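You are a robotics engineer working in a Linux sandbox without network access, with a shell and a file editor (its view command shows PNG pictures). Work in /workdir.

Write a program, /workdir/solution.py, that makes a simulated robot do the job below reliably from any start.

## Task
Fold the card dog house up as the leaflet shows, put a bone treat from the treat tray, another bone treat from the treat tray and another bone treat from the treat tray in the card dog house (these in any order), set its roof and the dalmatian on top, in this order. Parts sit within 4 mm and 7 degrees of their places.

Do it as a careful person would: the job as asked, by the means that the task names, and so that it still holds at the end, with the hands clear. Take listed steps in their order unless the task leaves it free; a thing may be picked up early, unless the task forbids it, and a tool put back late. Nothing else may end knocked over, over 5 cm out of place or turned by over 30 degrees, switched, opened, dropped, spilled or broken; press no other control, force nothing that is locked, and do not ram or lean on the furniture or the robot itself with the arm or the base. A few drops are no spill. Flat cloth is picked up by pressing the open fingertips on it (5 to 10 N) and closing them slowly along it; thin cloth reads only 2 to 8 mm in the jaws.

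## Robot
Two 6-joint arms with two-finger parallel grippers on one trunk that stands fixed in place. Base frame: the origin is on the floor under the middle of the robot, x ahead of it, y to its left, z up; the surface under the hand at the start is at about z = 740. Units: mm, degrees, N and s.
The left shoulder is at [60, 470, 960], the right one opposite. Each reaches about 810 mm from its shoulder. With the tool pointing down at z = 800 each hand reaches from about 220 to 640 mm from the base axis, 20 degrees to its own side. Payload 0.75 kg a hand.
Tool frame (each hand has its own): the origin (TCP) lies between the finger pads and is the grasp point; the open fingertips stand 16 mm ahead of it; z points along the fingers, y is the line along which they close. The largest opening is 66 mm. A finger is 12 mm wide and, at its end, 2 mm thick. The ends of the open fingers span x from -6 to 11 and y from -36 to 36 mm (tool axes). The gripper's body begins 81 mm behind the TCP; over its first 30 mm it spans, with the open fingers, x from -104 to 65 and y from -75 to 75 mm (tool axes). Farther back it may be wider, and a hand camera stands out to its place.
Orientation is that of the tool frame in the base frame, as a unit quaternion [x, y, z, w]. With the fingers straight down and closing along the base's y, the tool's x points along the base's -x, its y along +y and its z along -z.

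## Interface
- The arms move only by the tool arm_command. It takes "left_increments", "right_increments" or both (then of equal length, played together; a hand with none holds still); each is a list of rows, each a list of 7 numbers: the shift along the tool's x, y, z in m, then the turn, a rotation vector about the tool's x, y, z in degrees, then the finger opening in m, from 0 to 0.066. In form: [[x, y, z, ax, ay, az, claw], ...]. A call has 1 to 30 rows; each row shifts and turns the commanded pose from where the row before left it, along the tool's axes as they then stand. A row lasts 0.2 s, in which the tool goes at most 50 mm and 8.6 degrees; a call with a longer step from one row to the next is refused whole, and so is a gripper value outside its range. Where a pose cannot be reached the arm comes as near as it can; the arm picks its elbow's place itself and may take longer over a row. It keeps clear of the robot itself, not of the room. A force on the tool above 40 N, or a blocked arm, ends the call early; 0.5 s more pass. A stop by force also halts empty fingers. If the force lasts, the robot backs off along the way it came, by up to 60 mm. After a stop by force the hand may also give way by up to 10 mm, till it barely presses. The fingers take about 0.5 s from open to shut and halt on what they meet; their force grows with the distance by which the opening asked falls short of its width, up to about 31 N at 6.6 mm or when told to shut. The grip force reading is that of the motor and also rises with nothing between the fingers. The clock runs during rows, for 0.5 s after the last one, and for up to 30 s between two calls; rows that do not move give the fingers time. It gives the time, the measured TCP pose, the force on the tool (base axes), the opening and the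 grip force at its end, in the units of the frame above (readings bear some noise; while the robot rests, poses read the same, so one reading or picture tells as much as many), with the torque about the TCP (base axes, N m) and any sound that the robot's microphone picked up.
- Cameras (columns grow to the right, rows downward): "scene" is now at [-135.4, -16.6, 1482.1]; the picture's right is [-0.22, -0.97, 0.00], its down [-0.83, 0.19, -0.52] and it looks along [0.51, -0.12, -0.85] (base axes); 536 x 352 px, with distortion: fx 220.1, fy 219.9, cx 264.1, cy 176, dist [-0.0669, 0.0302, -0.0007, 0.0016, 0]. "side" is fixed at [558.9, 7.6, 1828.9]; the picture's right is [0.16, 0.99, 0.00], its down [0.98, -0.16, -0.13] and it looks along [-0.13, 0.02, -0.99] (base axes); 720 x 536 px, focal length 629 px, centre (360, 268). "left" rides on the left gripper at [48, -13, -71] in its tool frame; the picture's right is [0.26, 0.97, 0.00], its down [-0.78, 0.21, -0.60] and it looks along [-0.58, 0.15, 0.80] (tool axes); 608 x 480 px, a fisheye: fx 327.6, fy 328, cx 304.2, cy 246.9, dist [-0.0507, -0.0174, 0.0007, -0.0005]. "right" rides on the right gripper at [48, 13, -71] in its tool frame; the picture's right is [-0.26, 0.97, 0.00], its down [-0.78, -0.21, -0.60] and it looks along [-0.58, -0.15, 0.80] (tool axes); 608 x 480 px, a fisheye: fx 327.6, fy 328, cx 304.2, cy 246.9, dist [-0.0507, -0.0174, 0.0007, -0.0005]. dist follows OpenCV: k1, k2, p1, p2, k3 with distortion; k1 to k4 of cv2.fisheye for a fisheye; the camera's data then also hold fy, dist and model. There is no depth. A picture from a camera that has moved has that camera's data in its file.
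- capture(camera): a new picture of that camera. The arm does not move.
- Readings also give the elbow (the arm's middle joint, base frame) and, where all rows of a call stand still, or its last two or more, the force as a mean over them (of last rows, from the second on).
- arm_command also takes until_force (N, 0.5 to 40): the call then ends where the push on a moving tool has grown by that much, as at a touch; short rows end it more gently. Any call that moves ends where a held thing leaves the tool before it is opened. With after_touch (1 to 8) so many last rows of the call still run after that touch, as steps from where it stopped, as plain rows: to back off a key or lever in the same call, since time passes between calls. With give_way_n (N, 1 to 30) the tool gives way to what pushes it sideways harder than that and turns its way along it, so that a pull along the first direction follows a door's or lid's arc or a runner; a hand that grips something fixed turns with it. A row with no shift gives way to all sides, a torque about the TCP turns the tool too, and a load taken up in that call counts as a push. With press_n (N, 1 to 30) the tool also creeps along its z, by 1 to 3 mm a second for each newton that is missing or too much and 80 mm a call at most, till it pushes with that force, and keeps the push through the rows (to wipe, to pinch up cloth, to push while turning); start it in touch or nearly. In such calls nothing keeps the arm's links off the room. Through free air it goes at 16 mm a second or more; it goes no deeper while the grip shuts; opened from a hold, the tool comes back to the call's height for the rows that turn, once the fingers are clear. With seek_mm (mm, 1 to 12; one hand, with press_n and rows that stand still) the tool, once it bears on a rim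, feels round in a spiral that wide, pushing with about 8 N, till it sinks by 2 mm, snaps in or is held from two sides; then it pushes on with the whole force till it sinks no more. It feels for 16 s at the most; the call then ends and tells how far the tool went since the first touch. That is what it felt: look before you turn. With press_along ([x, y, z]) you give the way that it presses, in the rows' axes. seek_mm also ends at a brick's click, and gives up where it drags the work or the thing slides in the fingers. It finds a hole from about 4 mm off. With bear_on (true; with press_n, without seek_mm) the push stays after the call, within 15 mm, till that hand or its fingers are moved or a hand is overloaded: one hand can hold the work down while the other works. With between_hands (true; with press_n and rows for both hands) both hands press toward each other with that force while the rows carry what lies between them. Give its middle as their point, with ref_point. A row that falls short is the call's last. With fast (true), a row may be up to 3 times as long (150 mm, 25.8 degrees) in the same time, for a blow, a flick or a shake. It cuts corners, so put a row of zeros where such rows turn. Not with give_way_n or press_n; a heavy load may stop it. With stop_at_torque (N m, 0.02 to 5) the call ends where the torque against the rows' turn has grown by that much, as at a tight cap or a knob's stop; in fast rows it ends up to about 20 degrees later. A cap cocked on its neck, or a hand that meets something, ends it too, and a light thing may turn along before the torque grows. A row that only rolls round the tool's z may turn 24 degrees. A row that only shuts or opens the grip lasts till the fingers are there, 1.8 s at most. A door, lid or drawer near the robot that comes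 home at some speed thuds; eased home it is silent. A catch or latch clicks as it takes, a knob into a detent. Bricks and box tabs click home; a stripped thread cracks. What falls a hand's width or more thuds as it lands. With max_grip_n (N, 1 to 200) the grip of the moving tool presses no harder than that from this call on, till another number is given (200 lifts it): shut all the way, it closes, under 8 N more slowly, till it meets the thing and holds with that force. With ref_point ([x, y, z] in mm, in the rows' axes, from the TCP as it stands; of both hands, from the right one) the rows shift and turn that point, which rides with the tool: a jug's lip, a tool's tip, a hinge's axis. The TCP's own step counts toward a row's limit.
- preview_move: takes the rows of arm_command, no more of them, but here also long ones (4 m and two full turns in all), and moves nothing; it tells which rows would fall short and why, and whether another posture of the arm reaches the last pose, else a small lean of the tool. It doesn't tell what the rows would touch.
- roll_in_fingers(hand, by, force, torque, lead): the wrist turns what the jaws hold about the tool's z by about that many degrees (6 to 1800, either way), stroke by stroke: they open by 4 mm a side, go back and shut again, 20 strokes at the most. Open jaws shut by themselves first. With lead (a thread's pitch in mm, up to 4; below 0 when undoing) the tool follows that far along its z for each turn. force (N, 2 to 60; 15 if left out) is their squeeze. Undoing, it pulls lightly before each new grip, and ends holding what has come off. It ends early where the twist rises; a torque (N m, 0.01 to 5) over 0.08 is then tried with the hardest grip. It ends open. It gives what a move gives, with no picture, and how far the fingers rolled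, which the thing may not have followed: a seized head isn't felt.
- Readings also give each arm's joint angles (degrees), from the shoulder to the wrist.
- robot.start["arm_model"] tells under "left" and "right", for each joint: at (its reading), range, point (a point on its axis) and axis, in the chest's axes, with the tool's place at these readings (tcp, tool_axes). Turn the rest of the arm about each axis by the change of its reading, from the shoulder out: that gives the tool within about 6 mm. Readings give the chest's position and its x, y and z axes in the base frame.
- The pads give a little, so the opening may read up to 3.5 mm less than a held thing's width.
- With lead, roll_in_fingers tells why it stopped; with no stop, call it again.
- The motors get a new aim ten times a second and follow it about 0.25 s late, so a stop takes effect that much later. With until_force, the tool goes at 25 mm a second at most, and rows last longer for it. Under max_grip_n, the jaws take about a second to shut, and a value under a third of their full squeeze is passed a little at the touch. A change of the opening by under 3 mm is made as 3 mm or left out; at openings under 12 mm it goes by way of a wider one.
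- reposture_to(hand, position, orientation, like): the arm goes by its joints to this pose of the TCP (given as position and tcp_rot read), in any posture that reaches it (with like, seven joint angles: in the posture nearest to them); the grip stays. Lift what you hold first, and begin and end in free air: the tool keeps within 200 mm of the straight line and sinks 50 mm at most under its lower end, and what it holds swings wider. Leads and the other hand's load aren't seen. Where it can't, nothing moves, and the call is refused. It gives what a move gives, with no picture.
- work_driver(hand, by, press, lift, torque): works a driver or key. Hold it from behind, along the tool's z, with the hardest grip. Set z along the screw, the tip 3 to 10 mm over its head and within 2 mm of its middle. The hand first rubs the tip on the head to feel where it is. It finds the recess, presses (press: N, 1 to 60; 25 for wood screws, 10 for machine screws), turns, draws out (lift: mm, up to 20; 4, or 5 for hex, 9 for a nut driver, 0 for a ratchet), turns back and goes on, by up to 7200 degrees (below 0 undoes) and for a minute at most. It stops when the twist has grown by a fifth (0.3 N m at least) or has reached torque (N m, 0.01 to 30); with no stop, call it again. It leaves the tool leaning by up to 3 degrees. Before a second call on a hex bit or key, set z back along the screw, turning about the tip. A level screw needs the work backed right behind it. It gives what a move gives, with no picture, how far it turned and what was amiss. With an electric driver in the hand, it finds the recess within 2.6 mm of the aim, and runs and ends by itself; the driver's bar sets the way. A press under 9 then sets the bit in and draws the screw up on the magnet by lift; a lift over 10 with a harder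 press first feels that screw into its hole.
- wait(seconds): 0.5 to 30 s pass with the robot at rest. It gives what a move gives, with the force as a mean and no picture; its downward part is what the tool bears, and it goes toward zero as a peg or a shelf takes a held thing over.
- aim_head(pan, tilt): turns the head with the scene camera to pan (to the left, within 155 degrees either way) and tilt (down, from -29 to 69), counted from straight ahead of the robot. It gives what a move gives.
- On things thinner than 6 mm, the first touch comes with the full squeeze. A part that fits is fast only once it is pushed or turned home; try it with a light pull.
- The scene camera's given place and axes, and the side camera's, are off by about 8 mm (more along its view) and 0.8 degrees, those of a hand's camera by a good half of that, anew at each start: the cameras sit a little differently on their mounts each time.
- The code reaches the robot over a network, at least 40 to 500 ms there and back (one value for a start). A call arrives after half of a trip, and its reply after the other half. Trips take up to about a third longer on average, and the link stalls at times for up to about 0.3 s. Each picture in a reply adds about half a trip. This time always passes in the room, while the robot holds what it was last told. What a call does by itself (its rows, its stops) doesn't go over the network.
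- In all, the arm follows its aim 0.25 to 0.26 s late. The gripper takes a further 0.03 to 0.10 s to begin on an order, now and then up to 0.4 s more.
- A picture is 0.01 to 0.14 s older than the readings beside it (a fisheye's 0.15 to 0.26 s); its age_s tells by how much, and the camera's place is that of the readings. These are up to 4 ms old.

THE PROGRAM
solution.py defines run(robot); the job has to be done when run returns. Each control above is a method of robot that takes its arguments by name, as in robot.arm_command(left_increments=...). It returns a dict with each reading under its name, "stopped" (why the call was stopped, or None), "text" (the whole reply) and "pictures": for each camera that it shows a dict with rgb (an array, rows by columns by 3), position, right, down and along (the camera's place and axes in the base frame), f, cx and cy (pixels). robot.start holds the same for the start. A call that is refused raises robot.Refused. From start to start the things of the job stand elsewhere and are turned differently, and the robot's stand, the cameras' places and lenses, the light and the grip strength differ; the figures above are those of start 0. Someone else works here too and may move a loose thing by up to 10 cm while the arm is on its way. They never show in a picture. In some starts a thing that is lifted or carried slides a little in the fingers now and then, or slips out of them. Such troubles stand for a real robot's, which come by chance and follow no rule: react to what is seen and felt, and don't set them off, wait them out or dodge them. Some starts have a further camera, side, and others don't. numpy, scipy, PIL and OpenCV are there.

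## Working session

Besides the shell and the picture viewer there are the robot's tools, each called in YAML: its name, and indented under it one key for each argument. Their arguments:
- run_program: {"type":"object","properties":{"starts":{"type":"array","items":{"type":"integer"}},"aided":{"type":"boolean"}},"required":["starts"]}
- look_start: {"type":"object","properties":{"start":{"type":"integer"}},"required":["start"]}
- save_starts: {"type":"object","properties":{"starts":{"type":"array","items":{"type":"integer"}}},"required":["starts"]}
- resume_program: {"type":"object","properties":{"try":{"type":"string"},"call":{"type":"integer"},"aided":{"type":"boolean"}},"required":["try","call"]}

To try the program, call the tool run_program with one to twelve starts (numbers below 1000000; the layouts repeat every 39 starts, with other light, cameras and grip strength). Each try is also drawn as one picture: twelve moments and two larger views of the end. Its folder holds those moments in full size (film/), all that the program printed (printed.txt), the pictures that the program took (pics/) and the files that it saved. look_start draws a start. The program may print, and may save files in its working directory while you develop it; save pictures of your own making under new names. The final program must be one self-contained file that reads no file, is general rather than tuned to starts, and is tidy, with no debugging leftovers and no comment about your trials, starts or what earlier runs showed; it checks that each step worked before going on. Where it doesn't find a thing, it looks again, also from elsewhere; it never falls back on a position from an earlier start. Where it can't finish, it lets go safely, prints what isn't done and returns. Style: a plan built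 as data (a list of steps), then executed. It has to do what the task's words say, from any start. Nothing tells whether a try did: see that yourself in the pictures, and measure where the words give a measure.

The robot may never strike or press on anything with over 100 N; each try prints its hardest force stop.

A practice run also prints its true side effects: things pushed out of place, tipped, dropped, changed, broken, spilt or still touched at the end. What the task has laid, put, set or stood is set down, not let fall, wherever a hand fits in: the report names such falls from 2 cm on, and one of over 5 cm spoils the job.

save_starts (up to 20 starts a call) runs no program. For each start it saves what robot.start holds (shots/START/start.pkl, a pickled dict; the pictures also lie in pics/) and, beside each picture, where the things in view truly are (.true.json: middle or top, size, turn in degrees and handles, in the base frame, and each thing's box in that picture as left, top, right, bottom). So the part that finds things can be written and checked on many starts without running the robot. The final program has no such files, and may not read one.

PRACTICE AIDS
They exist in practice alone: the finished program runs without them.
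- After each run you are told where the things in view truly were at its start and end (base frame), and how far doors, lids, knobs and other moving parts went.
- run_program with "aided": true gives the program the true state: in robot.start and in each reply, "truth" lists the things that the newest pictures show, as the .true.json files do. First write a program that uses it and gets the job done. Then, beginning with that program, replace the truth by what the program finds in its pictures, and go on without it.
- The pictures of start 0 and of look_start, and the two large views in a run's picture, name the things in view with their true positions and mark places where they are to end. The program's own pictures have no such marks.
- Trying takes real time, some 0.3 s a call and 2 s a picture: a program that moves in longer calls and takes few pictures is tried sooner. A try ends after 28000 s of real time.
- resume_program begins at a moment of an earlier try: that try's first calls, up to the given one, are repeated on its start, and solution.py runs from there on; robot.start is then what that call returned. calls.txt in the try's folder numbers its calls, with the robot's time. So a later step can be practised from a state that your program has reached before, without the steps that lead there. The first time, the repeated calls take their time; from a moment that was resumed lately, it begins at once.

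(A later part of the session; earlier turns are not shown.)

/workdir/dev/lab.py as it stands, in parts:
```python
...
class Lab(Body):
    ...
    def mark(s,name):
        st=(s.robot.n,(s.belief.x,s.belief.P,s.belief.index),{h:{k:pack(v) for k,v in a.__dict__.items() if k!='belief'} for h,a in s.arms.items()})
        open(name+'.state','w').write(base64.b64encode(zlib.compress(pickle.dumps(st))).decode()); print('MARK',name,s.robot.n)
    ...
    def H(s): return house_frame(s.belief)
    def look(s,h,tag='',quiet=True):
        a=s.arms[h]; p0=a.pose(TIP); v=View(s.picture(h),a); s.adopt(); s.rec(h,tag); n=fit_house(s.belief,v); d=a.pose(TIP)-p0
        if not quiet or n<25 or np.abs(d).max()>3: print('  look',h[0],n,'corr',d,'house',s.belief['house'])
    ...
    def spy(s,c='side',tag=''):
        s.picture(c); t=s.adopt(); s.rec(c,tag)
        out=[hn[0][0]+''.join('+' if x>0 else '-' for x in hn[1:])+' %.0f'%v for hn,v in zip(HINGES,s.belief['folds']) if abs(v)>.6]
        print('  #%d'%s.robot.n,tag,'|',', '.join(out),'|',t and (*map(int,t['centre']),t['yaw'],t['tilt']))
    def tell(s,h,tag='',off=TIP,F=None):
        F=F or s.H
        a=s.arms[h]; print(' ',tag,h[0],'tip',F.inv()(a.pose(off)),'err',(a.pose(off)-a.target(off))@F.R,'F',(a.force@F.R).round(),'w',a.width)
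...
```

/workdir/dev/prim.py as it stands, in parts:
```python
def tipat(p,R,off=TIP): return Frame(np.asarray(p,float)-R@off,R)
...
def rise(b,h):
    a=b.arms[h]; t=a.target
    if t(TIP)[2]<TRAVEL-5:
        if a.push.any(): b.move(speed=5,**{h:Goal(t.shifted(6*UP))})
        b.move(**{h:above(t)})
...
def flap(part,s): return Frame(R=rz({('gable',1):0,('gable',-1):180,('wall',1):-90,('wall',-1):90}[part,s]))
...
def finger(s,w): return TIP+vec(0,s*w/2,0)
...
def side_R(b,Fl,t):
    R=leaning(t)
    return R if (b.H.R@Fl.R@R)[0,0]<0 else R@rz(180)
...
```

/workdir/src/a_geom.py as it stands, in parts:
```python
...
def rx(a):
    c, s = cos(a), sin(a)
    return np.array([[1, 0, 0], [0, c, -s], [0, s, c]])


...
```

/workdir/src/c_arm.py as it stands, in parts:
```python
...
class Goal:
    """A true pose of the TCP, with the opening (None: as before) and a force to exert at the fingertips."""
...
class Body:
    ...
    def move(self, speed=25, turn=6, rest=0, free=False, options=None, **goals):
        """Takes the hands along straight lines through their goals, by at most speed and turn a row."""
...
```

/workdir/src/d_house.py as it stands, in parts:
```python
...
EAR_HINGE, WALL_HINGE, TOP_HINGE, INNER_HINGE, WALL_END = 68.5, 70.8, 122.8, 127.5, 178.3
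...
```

```bash
cd /workdir; cat dev/lab.py dev/prim.py dev/e10.py dev/mk.sh dev/lib.py dev/sh.py
```

```text
import pickle,base64,zlib
np.set_printoptions(precision=1, suppress=True, linewidth=200)
NAMES={('gable',-1):'front gable',('gable',1):'back gable',('ear',-1,-1):'left front ear',('ear',-1,1):'left back ear',('ear',1,-1):'right front ear',('ear',1,1):'right back ear',
 ('outer',-1):'left outer wall',('top',-1):'left wall top',('inner',-1):'left inner wall',('outer',1):'right outer wall',('top',1):'right wall top',('inner',1):'right inner wall'}
L,RT='left','right'
OTHER={L:RT,RT:L}
class Spy:
    def __init__(s,r): s.r=r; s.start=r.start; s.truth=r.start.get('truth'); s.n=0
    def __getattr__(s,k):
        f=getattr(s.r,k)
        if k=='Refused': return f
        def g(**kw):
            out=f(**kw); s.n+=1
            if 'truth' in out: s.truth=out['truth']
            if k=='capture': s.pic=out['pictures'][kw['camera']]
            if 'sound' in out['text'] or 'heard' in out['text']: print('   SOUND',[l for l in out['text'].split('\n') if 'sound' in l or 'heard' in l],[k for k in out if 'ound' in k or 'hear' in k])
            return out
        return g
def pack(o):
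    if isinstance(o,Frame): return ('F',o.p,o.R)
    return o
def unpack(o): return Frame(o[1],o[2]) if isinstance(o,tuple) and o[:1]==('F',) else o
class Lab(Body):
    def __init__(s,robot):
        Body.__init__(s,Spy(robot)); s.log=[]
        if STATE:
            n,(s.belief.x,s.belief.P,s.belief.index),arms=pickle.loads(zlib.decompress(base64.b64decode(STATE))); s.robot.n=n
            for h,d in arms.items(): s.arms[h].__dict__.update({k:unpack(v) for k,v in d.items()})
            return
        H=[t for t in robot.start['truth'] if t['name']=='card dog house'][0]
        s.belief.set('house',[*H['centre'][:2],H['yaw']],[.5,.5,.4]); s.belief.set('folds',np.zeros(12),np.full(12,.01))
        for h,a in s.arms.items():
            c=Camera(robot.start['pictures'][h]); a.mount,ok=find_mount(c,h,a.width)
            v=View(c,a); fit_house(s.belief,v,rough=align_blank(s.belief,v))
    def mark(s,name):
        st=(s.robot.n,(s.belief.x,s.belief.P,s.belief.index),{h:{k:pack(v) for k,v in a.__dict__.items() if k!='belief'} for h,a in s.arms.items()})
        open(name+'.state','w').write(base64.b64encode(zlib.compress(pickle.dumps(st))).decode()); print('MARK',name,s.robot.n)
    @property
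    def H(s): return house_frame(s.belief)
    def look(s,h,tag='',quiet=True):
        a=s.arms[h]; p0=a.pose(TIP); v=View(s.picture(h),a); s.adopt(); s.rec(h,tag); n=fit_house(s.belief,v); d=a.pose(TIP)-p0
        if not quiet or n<25 or np.abs(d).max()>3: print('  look',h[0],n,'corr',d,'house',s.belief['house'])
    def rec(s,c,tag):
        s.log.append(dict(cam=c,tag=tag,n=s.robot.n,pic=s.robot.pic,truth=s.robot.truth,belief=s.belief.copy(),arms={h:(a.q.copy(),a.mount.p,a.mount.R,a.width) for h,a in s.arms.items()}))
    def save(s):
        for l in s.log: b=l['belief']; l['belief']=(b.x,b.P,b.index)
        pickle.dump(s.log,open('log.pkl','wb'))
    def adopt(s):
        T={t['name']:t for t in s.robot.truth}
        for k,hn in enumerate(HINGES):
            t=T.get('card dog house '+NAMES[hn])
            if t: s.belief.x[s.belief.index['folds'][k]]=t['now']
        t=T.get('card dog house')
        if t and np.abs(np.r_[t['centre'][:2],0]-s.belief['house']*[1,1,0]).max()+abs(wrap(t['yaw']-s.belief['house'][2]))>1.5: s.belief.set('house',[*t['centre'][:2],t['yaw']],[.4,.4,.3])
        return t
    def spy(s,c='side',tag=''):
        s.picture(c); t=s.adopt(); s.rec(c,tag)
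        out=[hn[0][0]+''.join('+' if x>0 else '-' for x in hn[1:])+' %.0f'%v for hn,v in zip(HINGES,s.belief['folds']) if abs(v)>.6]
        print('  #%d'%s.robot.n,tag,'|',', '.join(out),'|',t and (*map(int,t['centre']),t['yaw'],t['tilt']))
    def tell(s,h,tag='',off=TIP,F=None):
        F=F or s.H
        a=s.arms[h]; print(' ',tag,h[0],'tip',F.inv()(a.pose(off)),'err',(a.pose(off)-a.target(off))@F.R,'F',(a.force@F.R).round(),'w',a.width)
def run(robot):
    b=Lab(robot)
    try: trial(b)
    except Stopped as e: print('STOPPED',e); b.spy()
    finally: b.save()
def tipat(p,R,off=TIP): return Frame(np.asarray(p,float)-R@off,R)
TRAVEL=TABLE+150
def above(pose): return pose.shifted(max(TRAVEL-pose(TIP)[2],0)*UP)
def rise(b,h):
    a=b.arms[h]; t=a.target
    if t(TIP)[2]<TRAVEL-5:
        if a.push.any(): b.move(speed=5,**{h:Goal(t.shifted(6*UP))})
        b.move(**{h:above(t)})
def park(b,h):
    rise(b,h); b.swing(h,Frame([330,280*SIDE[h],960],aim(-UP,[-1,0,0])))
def travel(b,h,pose,opening):
    rise(b,h); b.swing(h,above(pose),opening)
def press(b,h,P,opening,force=12):
    """P: tool pose in the house frame"""
    travel(b,h,b.H@P,opening); b.look(h)
    b.move(free=True,**{h:(b.H@P).shifted(16*UP)}); b.look(h)
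    b.settle(h,(b.H@P).shifted(5*UP),1.5)
    b.move(rest=1,**{h:Goal(b.H@P,None,-force*UP)}); b.tell(h,'press')
def flap(part,s): return Frame(R=rz({('gable',1):0,('gable',-1):180,('wall',1):-90,('wall',-1):90}[part,s]))
def leaning(t,yaw=0): return rz(yaw)@aim(vec(0,-sin(t),-cos(t)),vec(-1,0,0))
def finger(s,w): return TIP+vec(0,s*w/2,0)
def fold(b,name): return b.belief['folds'][HINGES.index(name)]
def house_at(y): return Frame(vec(y[0],y[1],TABLE+1),rz(y[2]))
def grips(b):
    standing=[s for s in ENDS if fold(b,('gable',s))>60]
    if standing:
        fr=panel_frames(b.belief['folds'])
        return True,[(fr['gable',s]@Frame(vec(0,s*(GABLE_APEX-14),0),aim([sin(ln),-s*cos(ln),0],[flip,0,0])),abs(ln)) for s in standing for flip in ENDS for ln in (0,-20,20)]
    return False,[(tipat(UP,rz(roll)@ry(180+ln)),abs(ln)) for roll in range(0,360,30) for ln in (0,-15,15,-30,30)]
def shift(b,goal,tol=(10,10,5)):
    goal=np.array(goal,float)
    for _ in range(5):
        y0=b.belief['house'].copy(); d=np.r_[goal[:2]-y0[:2],wrap(goal[2]-y0[2])]
        if np.all(np.abs(d)<tol): return
        pinch,G=grips(b); best=None
        for turn in ([d[2]] if abs(d[2])<150 else [d[2],d[2]-360*np.sign(d[2])]):
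            n1,n2=int(np.hypot(*d[:2])/15)+1,int(abs(turn)/10)+1
            way=[y0+[*(k/n1*d[:2]),0] for k in range(n1+1)]+[np.r_[goal[:2],y0[2]+k/n2*turn] for k in range(1,n2+1)]
            for h in SIDE:
                for P,ln in G:
                    m=[]
                    for y in way:
                        v=b.arms[h].margin(house_at(y)@P)
                        if v<3: break
                        m.append(v)
                    if len(m)>1 and b.arms[h].margin(above(house_at(y0)@P))>0:
                        sc=len(m)/len(way)-ln/400+min(min(m),20)/400
                        if best is None or sc>best[0]: best=(sc,h,P,way[:len(m)])
        _,h,P,way=best; print('  shift',h,'pinch' if pinch else 'drag',way[0],way[-1])
        if b.arms[OTHER[h]].target.p[2]<950: park(b,OTHER[h])
        if pinch:
            travel(b,h,b.H@P,40); b.look(h)
            b.move(free=True,**{h:b.H@P}); b.move(rest=2,**{h:Goal(b.arms[h].target,0)})
            poses=[(house_at(y)@P).shifted(3*UP) for y in way]
            b.move(speed=15,turn=6,rest=1,**{h:poses+[poses[-1].shifted(-3*UP)]})
            b.move(rest=2,**{h:Goal(b.arms[h].target,40)})
        else:
            N=6
            press(b,h,P,66,N)
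            b.move(speed=8,turn=5,rest=2,**{h:[Goal(house_at(y)@P,None,-N*UP+.28*N*np.r_[unit(y[:2]-x[:2]),0]) for x,y in zip(way,way[1:])]}); b.tell(h,'dragged',F=house_at(way[-1]))
        park(b,h); b.spy(tag='shifted')
def hold_for_gable(b,s):
    d=vec(-1,0,0); t=20
    press(b,RT,flap('gable',s)@tipat([-100,-22,1],aim(-d*sin(t)-UP*cos(t),d)),10)
def raise_gable(b,s,end=153,secs=14,preload=6):
    h=L; Ff=lambda:b.H@flap('gable',s); F=Ff(); a0=fold(b,('gable',s))
    def goal(a,r=None,out=0,up=0,force=0,down=0):
        r=np.interp(a,[40,75],[96.4,84]) if r is None else r
        t=np.interp(a,[0,30,70],[5,16,36]); yaw=np.interp(a,[0,40,90],[-34,-28,0]); w=np.interp(a,[100,135],[50,24])
        p=vec(np.interp(a,[60,100],[10,0]),GABLE_HINGE+r*cos(a)+np.interp(a,[40,90],[0,1])*sin(a),r*sin(a)+np.interp(a,[30,90],[-1,1])*abs(cos(a)))
        R=leaning(t,yaw); n=rz(yaw)@vec(0,1,0)
        return Goal(F@tipat(p+out*n+up*UP,R,finger(1,w)),w,F.R@(force*unit(vec(-100,-22,0)-p)-down*UP))
    hold=b.arms[RT]; P=hold.target; N=hold.push[2]*UP
    def both(way,**k): b.move(left=way,right=[Goal(P,None,N-.5*g.push*[1,1,0]) for g in way],**k)
    if a0<15:
        travel(b,h,goal(0,out=12).pose,50); b.look(h); F=Ff()
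        b.move(free=True,left=goal(0,out=7,up=16)); b.look(h); F=Ff()
        b.settle(h,goal(0,out=4,up=6).pose)
        b.move(speed=2,rest=1,left=goal(0,out=3,up=-.5,down=3)); b.tell(h,'down',finger(1,50),F)
        both([goal(0,force=preload,down=1)],speed=2,rest=1); b.tell(h,'in',finger(1,50),F)
        both([goal(a,force=preload*np.interp(a,[25,55],[1,0])) for a in np.r_[np.arange(1,6)*.6,np.arange(6,61,6)]],speed=3); b.tell(h,'60',finger(1,50),F); b.spy(h,'lifted')
        a1=60
    else:
        a1=a0-14
        travel(b,h,goal(a1,r=130).pose,50); b.look(h); F=Ff()
        b.move(free=True,speed=15,left=[goal(a1,r=130),goal(a1,r=90)])
    b.move(speed=6,rest=1,left=[goal(a,r=min(90,np.interp(a,[40,75],[96.4,84]))) for a in np.linspace(a1,end,14)[1:]]); b.tell(h,'end',finger(1,24),F); b.spy(h,'pushed')
    b.robot.wait(seconds=secs)
    b.move(speed=8,left=[goal(a) for a in np.linspace(end,74,8)]+[goal(74,r=125)]); b.spy(h,'back')
    rise(b,h)
def side_R(b,Fl,t):
    R=leaning(t)
    return R if (b.H.R@Fl.R@R)[0,0]<0 else R@rz(180)
def hold_wall(b,s):
    Fl=flap('wall',s); press(b,RT,Fl@tipat([0,100,1],side_R(b,Fl,12)),0)
def fold_ear(b,s,e,gap=24,secs=10):
    h=L; Ff=lambda:b.H@flap('wall',s); F=Ff(); R=aim(vec(0,-sin(15),-cos(15)),vec(0,-1,0))
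    def goal(a,w=60,rho=38,z=25):
        p=vec(e*GABLE_HINGE,EAR_HINGE,z)+rho*vec(-e*sin(a),cos(a),0)+np.interp(a,[0,45,90,120,150],[9.5,9,6,5,3.5])*vec(e*cos(a),sin(a),0)
        if w is None: w=57.3-e*p[0]
        return Goal(F@tipat(p+[e*w/2,0,0],R),w)
    travel(b,h,goal(-35,30).pose,30); b.look(h); F=Ff()
    b.move(free=True,left=goal(-35,30))
    way=[goal(a,np.interp(a,[-32,30,100],[30,30,50])) for a in np.arange(-25,106,10)]
    b.move(speed=4,left=way[:8]); b.spy(h,'45'); b.move(speed=4,left=way[8:]); b.spy(h,'105')
    way2=[goal(a,None) for a in (115,125,135,143)]+[Goal(F@tipat([e*(57.3-gap/2),35.3,25],R),gap)]
    b.move(speed=4,rest=2,left=way2); b.tell(h,'ear',F=F); b.spy(h,'ear in')
    b.robot.wait(seconds=secs)
    back=(way+way2)[-2:8:-1]
    b.move(speed=6,left=back+[Goal(back[-1].pose.shifted(F.R@vec(0,15,0)))])
    rise(b,h); b.spy(h,'ear back')
def hold_gable(b,s,sy,force=10,flip=-1):
    """right hand pinches gable sy on the side away from wall s"""
    h=RT
    def P(): return b.H@panel_frames(b.belief['folds'])['gable',sy]@Frame(vec(-s*38,sy*(GABLE_HINGE+68),0),aim([s*sin(30),-sy*cos(30),0],[-flip*s,0,0]))
    travel(b,h,P(),36); b.look(h)
    b.move(free=True,right=P().shifted(35*UP)); b.look(h)
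    b.move(free=True,right=P()); b.settle(h,P(),1.2)
    b.move(rest=3,right=Goal(P(),0))
    b.move(rest=1,right=Goal(P(),0,-force*UP)); b.tell(h,'pinched')
def let_go(b,h,w=36):
    t=b.arms[h].target
    b.move(rest=1,**{h:Goal(t)}); b.move(rest=2,**{h:Goal(t,w)}); rise(b,h)
def fold_ear(b,s,sy,end=143,secs=10):
    h=L; e=-s*sy; Ff=lambda:b.H@flap('wall',s); F=Ff(); R=aim(vec(0,-sin(25),-cos(25)),vec(0,-1,0))
    def goal(a,rho=36):
        p=vec(e*GABLE_HINGE,EAR_HINGE-7,22)+rho*vec(-e*sin(a),cos(a),0)+12*vec(e*cos(a),sin(a),0)
        return Goal(F@tipat(p,R),0)
    a0=fold(b,('ear',s,sy))-20
    travel(b,h,goal(a0).pose,0); b.look(h); F=Ff()
    b.move(free=True,left=goal(a0))
    way=[goal(a) for a in np.linspace(a0,end,18)]
    b.move(speed=5,left=way[:9]); b.spy(h,'half')
    b.move(speed=5,rest=1,left=way[9:]); b.tell(h,'ear',F=F); b.spy(h,'ear in')
    b.robot.wait(seconds=secs)
    b.move(speed=6,left=[goal(a) for a in np.linspace(end,62,9)])
    rise(b,h); b.spy(h,'ear back')
def fold_wall(b,s,x=0,preload=6,stop=None):
    h=L; Ff=lambda:b.H@flap('wall',s); F=Ff(); R0=side_R(b,flap('wall',s),0); o=int(np.sign(R0[1,1]))
    def goal(a,be,rho,t,w,which=1,out=0,up=0,force=0,down=0,lift=None):
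        f=a+be; n=vec(0,sin(f),-cos(f)); d=vec(0,cos(f),sin(f))
        fold_=vec(x,WALL_HINGE,0)+52*vec(0,cos(a),sin(a))+4.7*vec(0,cos(a+be/2),sin(a+be/2))
        p=fold_+rho*d+(np.interp(f,[30,90],[1,2.5]))*n+vec(0,out,up)
        return Goal(F@tipat(p,rx(-t)@R0,finger(o*which,w)),w,F.R@(-force*d-down*UP))
    hold=b.arms[RT]; P=hold.target; N=hold.push[2]*UP
    def both(way,**k): b.move(left=way,right=[Goal(P,None,N-.5*g.push*[1,1,0]) for g in way],**k)
    r=WALL_END-INNER_HINGE
    for k in range(4):
        travel(b,h,goal(0,0,r,5,44,out=12).pose,44); b.look(h); F=Ff()
        b.move(free=True,left=goal(0,0,r,5,44,out=7,up=16)); b.look(h); F=Ff()
        b.settle(h,goal(0,0,r,5,44,out=4,up=6).pose)
        b.move(speed=2,rest=1,left=goal(0,0,r,5,44,out=3,up=-.5,down=3)); b.tell(h,'down',finger(o,44),F)
        both([goal(0,0,r,5,44,force=preload,down=1)],speed=2,rest=1); b.tell(h,'in',finger(o,44),F)
        both([goal(0,be,r,np.interp(be,[0,40],[5,16]),44,force=preload*np.interp(be,[20,45],[1,.2])) for be in np.r_[np.arange(1,6)*1.2,np.arange(10,46,5)]],speed=2.5)
        b.tell(h,'45',finger(o,44),F); b.spy(h,'lifted')
        if fold(b,('inner',s))+fold(b,('top',s))>30: break
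    else: return
    b.mark('l')
    both([goal(a,be,rho,t,44) for a,be,rho,t in ((4,50,45,24),(10,54,38,32),(18,57,32,36),(28,60,28,36))],speed=4); b.spy(h,'under')
    b.move(speed=5,left=[goal(a,np.interp(a,[28,86],[60,78]),28,36,np.interp(a,[50,86],[44,20])) for a in np.linspace(28,86,9)]); b.tell(h,'up',finger(o,20),F); b.spy(h,'up')
    b.move(speed=4,turn=4,left=[goal(87,np.interp(k,[0,1],[78,84]),28,36*(1-k),0,0) for k in np.linspace(0,1,8)]); b.spy(h,'upright')
    b.move(speed=4,left=[goal(88,84,28,0,w,-1) for w in np.linspace(4,52,9)]); b.spy(h,'open')
    b.move(speed=4,left=[goal(90,be,28,0,52,-1) for be in np.linspace(84,118,6)]); b.spy(h,'down')
    def grip(z,w): return Goal(F@tipat([x,WALL_HINGE+1.5,z],R0,finger(o,w)),w)
    b.move(speed=4,left=[grip(39,w) for w in np.linspace(52,31,6)]); b.spy(h,'straddle')
    b.move(speed=4,left=[grip(z,w) for z,w in ((30,31),(22,28),(17,22),(15,16))]); b.tell(h,'near',F=F); b.spy(h,'near')
    b.mark('n')
    for w in (12,8,4,0):
        b.move(speed=3,rest=3,left=grip(15,max(w,0)) if w>6 else Goal(grip(15,7).pose,w)); b.tell(h,'shut',F=F); print(b.reply['text'][-200:] if 'lick' in b.reply['text'] else ''); b.spy(h,'shut')
    b.move(speed=3,rest=3,left=Goal(b.arms[h].target,24)); b.spy(h,'opened')
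def fold_wall(b,s,x=0,preload=3):
    h=L; Ff=lambda:b.H@flap('wall',s); F=Ff(); R0=side_R(b,flap('wall',s),0); o=int(np.sign(R0[1,1]))
    def at(y,z,t,w=60,which=1,push=(0,0,0)): return Goal(F@tipat([x,y,z],rx(-t)@R0,finger(o*which,w)),w,F.R@np.array(push,float))
    def face(a,be,rho):
        f=a+be; n=vec(sin(f),-cos(f)); d=vec(cos(f),sin(f))
        return vec(WALL_HINGE,0)+52*vec(cos(a),sin(a))+4.7*vec(cos(a+be/2),sin(a+be/2))+rho*d+2*n
    hold=b.arms[RT]; P=hold.target; N=hold.push[2]*UP
    def edge():
        return (flap('wall',s).inv()@panel_frames(b.belief['folds'])['inner',s])([s*WALL_END,0,0])[1:]
    def both(way,**k): b.move(left=way,right=[Goal(P,None,N-.5*g.push*[1,1,0]) for g in way],**k)
    for k in range(4):
        y,z=edge(); print('  edge',y,z)
        low=max(z-12,-1.5); t=5 if z<5 else 12
        travel(b,h,at(y+10,low,t).pose,60); b.look(h); F=Ff()
        b.move(free=True,left=at(y+7,low+15,t)); b.look(h); F=Ff()
        if z<5:
            b.settle(h,at(y+3.5,5,t).pose)
            b.move(speed=2,rest=1,left=at(y+2.5,-1.5,t,push=(0,0,-3))); b.tell(h,'down',finger(o,60),F)
            both([at(y,-1,t,push=(0,-preload,-1))]*2+[at(y-.5,z,t,push=(0,-preload,0)) for z in (0,1,2)])
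            low=3.5
        else:
            low=max(low,1.5); b.move(speed=4,left=at(y+4,low,t))
        way=[at(127.5+50*cos(be),50*sin(be),max(t,np.interp(be,[0,40],[5,25])),push=(0,-preload*np.interp(be,[15,40],[1,.2]),0)) for be in np.linspace(np.degrees(np.arcsin(low/50)),45,9)]
        way+=[at(*face(a,be,rho),t) for a,be,rho,t in ((8,50,45,32),(20,50,38,38),(32,50,33,40),(44,52,31,40))]
        both(way,speed=5); b.spy(h,'under')
        if edge()[1]>50: break
        rise(b,h)
    else: return
    b.mark('l')
    b.move(speed=5,left=[at(*face(a,be,rho),40) for a,be,rho in ((58,45,30),(72,42,29),(82,44,27),(88,52,24))]); b.spy(h,'90')
    b.move(speed=4,left=[at(*face(a,be,rho),40) for a,be,rho in ((90,62,21),(90,70,18))]); b.tell(h,'up',finger(o,60),F); b.spy(h,'up')
    y,z=face(90,70,18)
    b.move(left=[at(y,z,40,w) for w in np.linspace(60,14,10)]); b.spy(h,'closed')
    b.move(turn=4,left=at(y,z,0,14)); b.spy(h,'upright')
    b.move(left=[at(y-14,z,0,w,-1) for w in np.linspace(14,54,11)]); b.spy(h,'open')
    b.move(speed=4,left=at(y-12,39,0,54,-1)); b.spy(h,'down')
    def grip(z,w): return at(WALL_HINGE+1.5,z,0,w)
    b.move(speed=4,left=[at(y-12,39,0,w,-1) for w in np.linspace(54,WALL_HINGE+1.5-y+12,7)]); b.spy(h,'straddle')
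    b.move(speed=4,left=[grip(z,w) for z,w in ((30,31),(22,28),(17,22),(15,16))]); b.tell(h,'near',F=F); b.spy(h,'near')
    b.mark('n')
    for w in (12,0):
        b.move(speed=3,rest=3,left=Goal(grip(15,max(w,7)).pose,w)); b.tell(h,'shut',F=F); b.spy(h,'shut')
    b.move(speed=3,rest=3,left=Goal(b.arms[h].target,24)); b.spy(h,'opened')
def trial(b):
    fold_wall(b,1)
#!/bin/bash
# mk.sh [-s state] files...
cd /workdir; S=""; if [ "$1" = "-s" ]; then S=$(cat $2); shift 2; fi
(cat src/[a-f]_*.py; echo "STATE='$S'"; cat dev/lab.py "$@") > solution.py; python3 -m py_compile solution.py
import sys,glob,pickle,json,os
_src=''.join(open(f).read() for f in sorted(glob.glob('/workdir/src/[a-z]_*.py')))
exec(compile(_src,'src','exec'))
np.set_printoptions(precision=1, suppress=True, linewidth=200)
sys.path.insert(0,'/workdir/dev')
from truth import things
def start(s): return pickle.load(open(f'/workdir/shots/{s}/start.pkl','rb'))
def log(run):
    L=pickle.load(open(glob.glob(f'/workdir/runs/{run}*')[0]+'/log.pkl','rb'))
    for l in L:
        b=Belief(); b.x,b.P,b.index=l['belief']; l['belief']=b
    return L
def show(ims,cols,out='/workdir/v/a.png',sc=1):
    ims=[cv2.resize(np.ascontiguousarray(i[...,::-1]),None,fx=sc,fy=sc,interpolation=cv2.INTER_AREA if sc<1 else cv2.INTER_CUBIC) for i in ims]
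    H=max(i.shape[0] for i in ims);W=max(i.shape[1] for i in ims)
    ims=[cv2.copyMakeBorder(i,0,H-i.shape[0],0,W-i.shape[1],0) for i in ims]
    while len(ims)%cols: ims.append(ims[0]*0)
    cv2.imwrite(out,np.vstack([np.hstack(ims[i:i+cols]) for i in range(0,len(ims),cols)]))
from lib import *
# sh.py RUN cols scale n...
L={l['n']:l for l in log(sys.argv[1])}
if len(sys.argv)<3: print([(n,l['cam'][0],l['tag']) for n,l in L.items()]); sys.exit()
ims=[]
for n in sys.argv[4:]:
    l=L[int(n)]; im=l['pic']['rgb'].copy()
    if l['cam']=='side':
        c=Camera(l['pic']); u=c.project(vec(*l['belief']['house'][:2],770)).astype(int)
        im=cv2.resize(cv2.copyMakeBorder(im,200,200,200,200,0)[u[1]+80:u[1]+320,u[0]+48:u[0]+352],None,fx=2,fy=2,interpolation=cv2.INTER_CUBIC)
    cv2.putText(im,n+' '+l['tag'],(5,22),0,0.8,(255,255,0),2); ims.append(im)
show(ims,int(sys.argv[2]),sc=float(sys.argv[3]))
```

```bash
cd /workdir/dev; python3 sh.py 024; python3 sh.py 024 3 0.7 254 256 258 260 262 264; tail -30 ../runs/024_start6/printed.txt
```

```text
[(232, 'l', ''), (234, 'l', ''), (242, 'l', 'under'), (244, 'l', '90'), (246, 'l', 'up'), (248, 'l', 'closed'), (250, 'l', 'upright'), (252, 'l', 'open'), (254, 'l', 'down'), (256, 'l', 'straddle'), (258, 'l', 'near'), (260, 'l', 'shut'), (262, 'l', 'shut'), (264, 'l', 'opened')]
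  edge 178.29833070235455 0.5689738201285003
  down l tip [  0.5 180.2  -1.2] err [ 0.5 -0.6  0.3] F [-4.  4.  6.] w 59.9
  #242 under | g- 90, g+ 89, e-- -13, e-+ -13, e+- 89, e++ 87, o- 1, o+ 56, t+ 7, i+ 6 | (389, 14, 741, 92.0, 0)
MARK l 242
  #244 90 | g- 90, g+ 89, e-- -13, e-+ -13, e+- 90, e++ 90, o- 1, o+ 90, t+ 24, i+ 12 | (389, 14, 741, 92.0, 0)
  up l tip [ 1.  50.5 66.7] err [ 1.  -1.4  2.8] F [ 1. -2.  5.] w 59.2
  #246 up | g- 90, g+ 89, e-- -13, e-+ -13, e+- 90, e++ 90, o- 1, o+ 90, t+ 43, i+ 12 | (389, 14, 741, 92.0, 0)
  #248 closed | g- 90, g+ 90, e-- -13, e-+ -13, e+- 90, e++ 90, o- 1, o+ 90, t+ 50, i+ 10 | (389, 14, 741, 92.0, 0)
  #250 upright | g- 90, g+ 90, e-- -13, e-+ -13, e+- 90, e++ 90, o- 1, o+ 90, t+ 59, i+ 11 | (389, 14, 741, 92.0, 0)
  #252 open | g- 90, g+ 90, e-- -13, e-+ -13, e+- 89, e++ 89, o- 1, o+ 86, t+ 66, i+ 10 | (389, 14, 741, 92.0, 0)
  #254 down | g- 90, g+ 90, e-- -13, e-+ -13, e+- 89, e++ 89, o- 1, o+ 82, t+ 81, i+ 33 | (389, 14, 741, 92.0, 0)
  #256 straddle | g- 90, g+ 90, e-- -13, e-+ -13, e+- 89, e++ 89, o- 1, o+ 88, t+ 83, i+ 33 | (389, 14, 741, 92.0, 0)
  near l tip [ 4.1 59.9 23.2] err [ 4.1 -4.5  8.2] F [ 5. -8. -1.] w 16.3
  #258 near | g- 90, g+ 90, e-- -13, e-+ -13, e+- 90, e++ 90, o- 1, o+ 90, t+ 104, i+ 57 | (390, 13, 741, 92.0, 0)
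MARK n 258
  shut l tip [ 3.5 61.3 23.1] err [ 3.5 -5.1  8.1] F [ 5. -7. -0.] w 14.4
  #260 shut | g- 90, g+ 90, e-- -13, e-+ -13, e+- 90, e++ 90, o- 1, o+ 89, t+ 101, i+ 62 | (390, 13, 741, 92.0, 0)
  shut l tip [ 2.3 62.4 23.3] err [ 2.3 -6.4  8.3] F [ 5. -8.  1.] w 13.3
  #262 shut | g- 90, g+ 90, e-- -13, e-+ -13, e+- 90, e++ 90, o- 1, o+ 89, t+ 96, i+ 69 | (389, 14, 741, 93.0, 0)
  #264 opened | g- 90, g+ 90, e-- -13, e-+ -13, e+- 90, e++ 90, o- 1, o+ 89, t+ 98, i+ 64 | (389, 14, 741, 93.0, 0)
```

View /workdir/v/a.png

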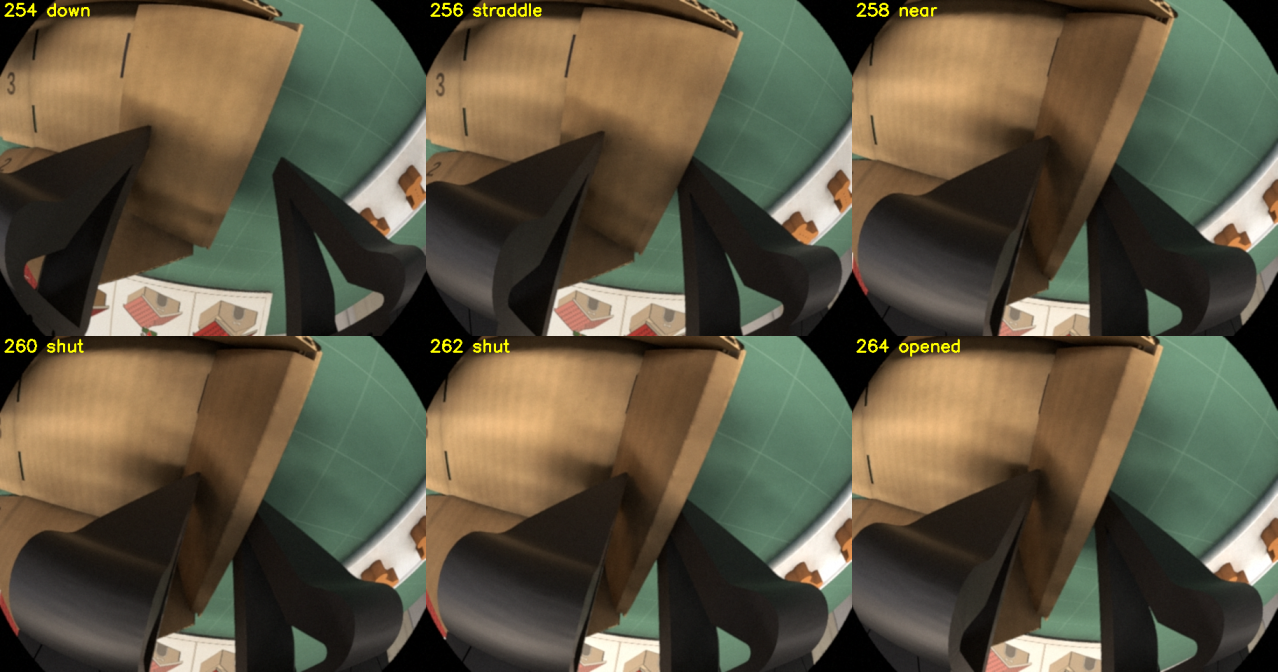

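```bash
cd /workdir; cat > dev/e12.py <<'E'
def trial(b):
    s=1; h=L; Ff=lambda:b.H@flap('wall',s); F=Ff(); R0=side_R(b,flap('wall',s),0); o=int(np.sign(R0[1,1]))
    def at(y,z,t,w=60,which=1,push=(0,0,0)): return Goal(F@tipat([0,y,z],rx(-t)@R0,finger(o*which,w)),w,F.R@np.array(push,float))
    def grip(z,w): return at(WALL_HINGE+1.5,z,0,w)
    b.move(speed=4,rest=2,left=grip(25,36)); b.look(h,quiet=False); F=Ff(); b.tell(h,'open',F=F); b.spy(h,'open')
    b.move(speed=4,rest=1,left=grip(5,36)); b.tell(h,'low',F=F); b.spy(h,'low')
    for ws in ((32,28,24,20),(16,12),(8,),(0,)):
        b.move(speed=3,rest=3,left=[Goal(grip(5,max(w,7)).pose,w) for w in ws]); b.tell(h,'shut',F=F); print(repr(b.reply['text'][-300:])); print([k for k in b.reply]); b.spy(h,'shut')
    b.move(speed=3,rest=3,left=Goal(b.arms[h].target,24)); b.spy(h,'opened')
    rise(b,h); b.robot.wait(seconds=5); b.spy(h,'away'); b.mark('w')
E
dev/mk.sh -s runs/024_start6/n.state dev/prim.py dev/e12.py
```

```text
(no output)
```

resume_program:
  try: "024_start6"
  call: 258
  aided: true

```text
start 6: the program ran to its end; ended at 583 s after 7 calls; force stops 0; side effects: kennel back is still touched; kennel right inner is still touched; picture: runs/025_start6/film.png
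truly, at the start (base frame, mm): card dog house middle [345.0, 31.0, 741.0], turned 165.0 degrees; bone treat middle [438.0, 262.0, 753.0], turned -100.0 degrees; card dog house inside top [344.0, 27.0, 742.0], turned 165.0 degrees; bone treat middle [322.0, 306.0, 753.0], turned -114.0 degrees; bone treat middle [380.0, 284.0, 753.0], turned -107.0 degrees; red dog house roof middle [438.0, -321.0, 792.0], turned -23.0 degrees; stamped dalmatian middle [289.0, -365.0, 804.0], turned -99.0 degrees; card dog house back gable middle [319.0, -63.0, 741.0], turned to -0.0 degrees (shut 90.0, open 0.0); treat tray middle [380.0, 284.0, 746.0], turned -107.0 degrees; card dog house left back ear middle [413.0, -71.0, 741.0], turned to 0.0 degrees (shut 90.0, open 0.0); card dog house front gable middle [371.0, 125.0, 741.0], turned to -0.0 degrees (shut 90.0, open 0.0); card dog house right front ear middle [277.0, 134.0, 741.0], turned to 0.0 degrees (shut 90.0, open 0.0); card dog house right back ear middle [234.0, -22.0, 741.0], turned to 0.0 degrees (shut 90.0, open 0.0); card dog house left front ear middle [456.0, 84.0, 741.0], turned to -0.0 degrees (shut 90.0, open 0.0); card dog house left outer wall middle [439.0, 5.0, 741.0], turned to 0.0 degrees (shut 90.0, open 0.0); card dog house left wall top middle [466.0, -2.0, 741.0], turned to -0.0 degrees (shut 90.0, open 0.0)
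truly, at the end (base frame, mm): card dog house middle [391.0, 11.0, 741.0], turned 92.0 degrees; bone treat middle [438.0, 263.0, 753.0], turned -100.0 degrees; card dog house inside top [387.0, 11.0, 742.0], turned 92.0 degrees; bone treat middle [322.0, 307.0, 753.0], turned -114.0 degrees; bone treat middle [380.0, 285.0, 753.0], turned -107.0 degrees; red dog house roof middle [438.0, -321.0, 792.0], turned -23.0 degrees; stamped dalmatian middle [289.0, -365.0, 804.0], turned -99.0 degrees; card dog house right inner wall middle [389.0, 71.0, 769.0], turned to 78.1 degrees (shut 90.0, open 0.0); card dog house right outer wall middle [389.0, 83.0, 767.0], turned to 89.0 degrees (shut 90.0, open 0.0); card dog house right wall top middle [389.0, 81.0, 793.0], turned to 87.1 degrees (shut 90.0, open 0.0); card dog house right back ear middle [357.0, 79.0, 766.0], turned to 89.5 degrees (shut 90.0, open 0.0); card dog house back gable middle [335.0, 10.0, 783.0], turned to 89.6 degrees (shut 90.0, open 0.0); card dog house left back ear middle [333.0, -83.0, 765.0], turned to -13.3 degrees (shut 90.0, open 0.0); card dog house front gable middle [447.0, 13.0, 783.0], turned to 90.1 degrees (shut 90.0, open 0.0); card dog house left outer wall middle [395.0, -85.0, 741.0], turned to 0.8 degrees (shut 90.0, open 0.0); card dog house left wall top middle [395.0, -114.0, 742.0], turned to 0.4 degrees (shut 90.0, open 0.0)
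truly, parts that move: card dog house back gable turns from 90 (shut) to 0 (open) degrees: -0 at the start, -0 to 89.8 on the way, 89.6 at the end; card dog house left back ear turns from 90 (shut) to 0 (open) degrees: 0 at the start, -13.3 to 0 on the way, -13.3 at the end; card dog house front gable turns from 90 (shut) to 0 (open) degrees: -0 at the start, -0 to 90.2 on the way, 90.1 at the end; card dog house right front ear turns from 90 (shut) to 0 (open) degrees: 0 at the start, 0 to 90.1 on the way, 89.5 at the end; card dog house right back ear turns from 90 (shut) to 0 (open) degrees: 0 at the start, 0 to 90.1 on the way, 89.5 at the end; card dog house left front ear turns from 90 (shut) to 0 (open) degrees: -0 at the start, -12.8 to -0 on the way, -12.8 at the end; card dog house left outer wall turns from 90 (shut) to 0 (open) degrees: 0 at the start, 0 to 0.8 on the way, 0.8 at the end; card dog house left wall top turns from 90 (shut) to 0 (open) degrees: -0 at the start, -0 to 0.4 on the way, 0.4 at the end
  look l 21 corr [-0.5  0.  -0.4] house [389.1  14.   92.2]
  open l tip [ 0.1 53.7 27.5] err [ 0.6 -0.7  2.9] F [-5.  5.  1.] w 36.3
  #261 open | g- 90, g+ 90, e-- -13, e-+ -13, e+- 89, e++ 89, o- 1, o+ 88, t+ 90, i+ 42 | (390, 13, 741, 92.0, 0)
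  low l tip [ 1.4 52.4  8.9] err [ 1.4 -1.9  3.9] F [0. 0. 3.] w 36.3
  #263 low | g- 90, g+ 90, e-- -13, e-+ -13, e+- 90, e++ 90, o- 1, o+ 89, t+ 98, i+ 46 | (390, 12, 741, 92.0, 0)
STOPPED stopped in row 6 (left hand): the held thing left the tool; the commanded pose is now the measured one
  #265  | g- 90, g+ 90, e-- -13, e-+ -13, e+- 90, e++ 90, o- 1, o+ 89, t+ 87, i+ 78 | (391, 11, 741, 92.0, 0)
```

```bash
cd /workdir; cat > dev/e12.py <<'E'
def trial(b):
    s=1; h=L; Ff=lambda:b.H@flap('wall',s); F=Ff(); R0=side_R(b,flap('wall',s),0); o=int(np.sign(R0[1,1]))
    def at(y,z,t,w=60,which=1,push=(0,0,0)): return Goal(F@tipat([0,y,z],rx(-t)@R0,finger(o*which,w)),w,F.R@np.array(push,float))
    def grip(z,w): return at(WALL_HINGE+1.5,z,0,w)
    b.move(speed=4,rest=2,left=grip(25,36)); b.look(h,quiet=False); F=Ff(); b.tell(h,'open',F=F); b.spy(h,'open')
    b.move(speed=4,rest=1,left=grip(5,36)); b.tell(h,'low',F=F); b.spy(h,'low')
    for ws in ((32,28,24,20),(16,12),(8,),(0,),(0,)):
        try: b.move(speed=3,rest=3,left=[Goal(grip(5,max(w,7)).pose,w) for w in ws])
        except Stopped as e: print(e)
        b.tell(h,'shut',F=F); print(repr(b.reply['text'][:200])); b.spy(h,'shut')
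    print([k for k in b.reply])
    b.move(speed=3,rest=3,left=Goal(b.arms[h].target,24)); b.spy(h,'opened')
    rise(b,h); b.robot.wait(seconds=5); b.spy(h,'away'); b.mark('w')
E
dev/mk.sh -s runs/024_start6/n.state dev/prim.py dev/e12.py
```

```text
(no output)
```

resume_program:
  try: "024_start6"
  call: 258
  aided: true

```text
start 6: the program ran to its end; ended at 603 s after 20 calls; force stops 0; side effects: kennel back is still touched; picture: runs/026_start6/film.png
truly, at the start (base frame, mm): card dog house middle [345.0, 31.0, 741.0], turned 165.0 degrees; bone treat middle [438.0, 262.0, 753.0], turned -100.0 degrees; card dog house inside top [344.0, 27.0, 742.0], turned 165.0 degrees; bone treat middle [322.0, 306.0, 753.0], turned -114.0 degrees; bone treat middle [380.0, 284.0, 753.0], turned -107.0 degrees; red dog house roof middle [438.0, -321.0, 792.0], turned -23.0 degrees; stamped dalmatian middle [289.0, -365.0, 804.0], turned -99.0 degrees; card dog house back gable middle [319.0, -63.0, 741.0], turned to -0.0 degrees (shut 90.0, open 0.0); treat tray middle [380.0, 284.0, 746.0], turned -107.0 degrees; card dog house left back ear middle [413.0, -71.0, 741.0], turned to 0.0 degrees (shut 90.0, open 0.0); card dog house front gable middle [371.0, 125.0, 741.0], turned to -0.0 degrees (shut 90.0, open 0.0); card dog house right front ear middle [277.0, 134.0, 741.0], turned to 0.0 degrees (shut 90.0, open 0.0); card dog house right back ear middle [234.0, -22.0, 741.0], turned to 0.0 degrees (shut 90.0, open 0.0); card dog house left front ear middle [456.0, 84.0, 741.0], turned to -0.0 degrees (shut 90.0, open 0.0); card dog house left outer wall middle [439.0, 5.0, 741.0], turned to 0.0 degrees (shut 90.0, open 0.0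); card dog house left wall top middle [466.0, -2.0, 741.0], turned to -0.0 degrees (shut 90.0, open 0.0)
truly, at the end (base frame, mm): card dog house middle [390.0, 13.0, 741.0], turned 92.0 degrees; bone treat middle [438.0, 263.0, 753.0], turned -100.0 degrees; card dog house inside top [386.0, 13.0, 742.0], turned 92.0 degrees; bone treat middle [322.0, 307.0, 753.0], turned -114.0 degrees; bone treat middle [380.0, 285.0, 753.0], turned -107.0 degrees; red dog house roof middle [438.0, -321.0, 792.0], turned -23.0 degrees; stamped dalmatian middle [289.0, -365.0, 804.0], turned -99.0 degrees; card dog house back gable middle [334.0, 10.0, 783.0], turned to 89.7 degrees (shut 90.0, open 0.0); card dog house left back ear middle [333.0, -82.0, 766.0], turned to -13.3 degrees (shut 90.0, open 0.0); card dog house left outer wall middle [394.0, -84.0, 741.0], turned to 0.7 degrees (shut 90.0, open 0.0); card dog house right wall top middle [388.0, 81.0, 794.0], turned to 82.1 degrees (shut 90.0, open 0.0); card dog house right back ear middle [356.0, 80.0, 766.0], turned to 89.5 degrees (shut 90.0, open 0.0); card dog house front gable middle [447.0, 15.0, 783.0], turned to 89.6 degrees (shut 90.0, open 0.0); card dog house right inner wall middle [388.0, 79.0, 769.0], turned to 97.1 degrees (shut 90.0, open 0.0); card dog house left wall top middle [395.0, -112.0, 742.0], turned to 0.4 degrees (shut 90.0, open 0.0); card dog house right outer wall middle [388.0, 84.0, 768.0], turned to 89.5 degrees (shut 90.0, open 0.0)
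truly, parts that move: card dog house back gable turns from 90 (shut) to 0 (open) degrees: -0 at the start, -0 to 90.6 on the way, 89.7 at the end; card dog house left back ear turns from 90 (shut) to 0 (open) degrees: 0 at the start, -13.3 to 0 on the way, -13.3 at the end; card dog house front gable turns from 90 (shut) to 0 (open) degrees: -0 at the start, -0 to 90.1 on the way, 89.6 at the end; card dog house right front ear turns from 90 (shut) to 0 (open) degrees: 0 at the start, 0 to 0 on the way, 0 at the end; card dog house right back ear turns from 90 (shut) to 0 (open) degrees: 0 at the start, 0 to 89.9 on the way, 89.5 at the end; card dog house left front ear turns from 90 (shut) to 0 (open) degrees: -0 at the start, -0 to -0 on the way, -0 at the end; card dog house left outer wall turns from 90 (shut) to 0 (open) degrees: 0 at the start, 0 to 0.8 on the way, 0.7 at the end; card dog house left wall top turns from 90 (shut) to 0 (open) degrees: -0 at the start, -0 to 0.4 on the way, 0.4 at the end
[5.05, -6.72, -2.77]\nleft_wrist_torque: [0.04, 0.09, -0.04'
  #265 shut | g- 90, g+ 90, e-- -13, e-+ -13, e+- 90, e++ 90, o- 1, o+ 89, t+ 100, i+ 63 | (391, 11, 741, 92.0, 0)
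  shut l tip [-1.3 64.5  8.5] err [-1.3 -1.8  3.5] F [ 5. -6. -3.] w 10.7
'clock: 584.7\nleft_position: [387.2, 76.3, 767.1]\nleft_tcp_rot: [-0.018, 1.0, -0.02, 0.003]\nleft_ft_force: [4.8, -5.9, -2.9]\nleft_mean force: [4.28, -6.72, -2.66]\nleft_wrist_torque: [0.07, 0.06, 0.02]\n'
  #267 shut | g- 90, g+ 90, e-- -13, e-+ -13, e+- 90, e++ 90, o- 1, o+ 89, t+ 76, i+ 99 | (390, 12, 741, 93.0, 0)
  shut l tip [-3.3 66.5  8.1] err [-3.3 -1.9  3.1] F [ 5. -6. -4.] w 8.1
'clock: 586.8\nleft_position: [385.1, 78.2, 766.6]\nleft_tcp_rot: [-0.019, 1.0, -0.02, 0.003]\nleft_ft_force: [5.1, -5.9, -3.5]\nleft_mean force: [4.84, -6.65, -1.94]\nleft_wrist_torque: [0.06, 0.07, 0.04]\n'
  #269 shut | g- 90, g+ 90, e-- -13, e-+ -13, e+- 90, e++ 90, o- 1, o+ 90, t+ 74, i+ 104 | (390, 13, 742, 93.0, 0)
  shut l tip [-2.6 67.2  8.4] err [-2.5 -1.7  3.4] F [ 3. -4.  0.] w 5.5
'clock: 589.2\nleft_position: [385.8, 78.9, 766.9]\nleft_tcp_rot: [-0.019, 1.0, -0.02, 0.003]\nleft_ft_force: [3.5, -3.4, 0.4]\nleft_mean force: [3.35, -4.17, -0.22]\nleft_wrist_torque: [0.06, 0.01, 0.07]\nl'
  #271 shut | g- 90, g+ 91, e-- -13, e-+ -13, e+- 90, e++ 90, o- 1, o+ 90, t+ 78, i+ 103 | (390, 13, 742, 92.0, 1)
  shut l tip [-2.4 67.3  8.7] err [-2.4 -1.5  3.7] F [ 2. -3.  1.] w 5.5
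'clock: 591.3\nleft_position: [385.9, 79.1, 767.2]\nleft_tcp_rot: [-0.019, 1.0, -0.02, 0.003]\nleft_ft_force: [2.0, -3.4, 1.2]\nleft_mean force: [2.82, -3.58, 0.01]\nleft_wrist_torque: [0.07, -0.01, 0.03]\nl'
  #273 shut | g- 90, g+ 91, e-- -13, e-+ -13, e+- 90, e++ 90, o- 1, o+ 90, t+ 78, i+ 103 | (390, 13, 742, 92.0, 1)
['stopped', 'text', 'clock', 'left_position', 'left_tcp_rot', 'left_ft_force', 'left_mean force', 'left_wrist_torque', 'left_gripper_width', 'left_finger_force', 'left_joint angles', 'left_elbow', 'right_position', 'right_tcp_rot', 'right_ft_force', 'right_mean force', 'right_wrist_torque', 'right_gripper_width', 'right_finger_force', 'right_joint angles', 'right_elbow', "left joints allow a turn about the tool's z of", 'chest position', 'chest axes', 'head pan, tilt', 'truth', 'pictures']
  #275 opened | g- 90, g+ 90, e-- -13, e-+ -13, e+- 90, e++ 90, o- 1, o+ 90, t+ 81, i+ 98 | (390, 13, 742, 92.0, 0)
  #278 away | g- 90, g+ 90, e-- -13, e-+ -13, e+- 90, e++ 90, o- 1, o+ 90, t+ 82, i+ 97 | (390, 13, 741, 92.0, 0)
MARK w 278
```

```bash
cd /workdir; grep -i -n "sound\|click" runs/026_start6/printed.txt runs/026_start6/calls.txt | head; tail -5 runs/026_start6/calls.txt; cd dev; python3 sh.py 026 2 1 267 271 275 278
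```

```text
274 593.6 s arm_command
275 594.0 s capture
276 596.2 s arm_command
277 602.0 s wait
278 602.4 s capture
```

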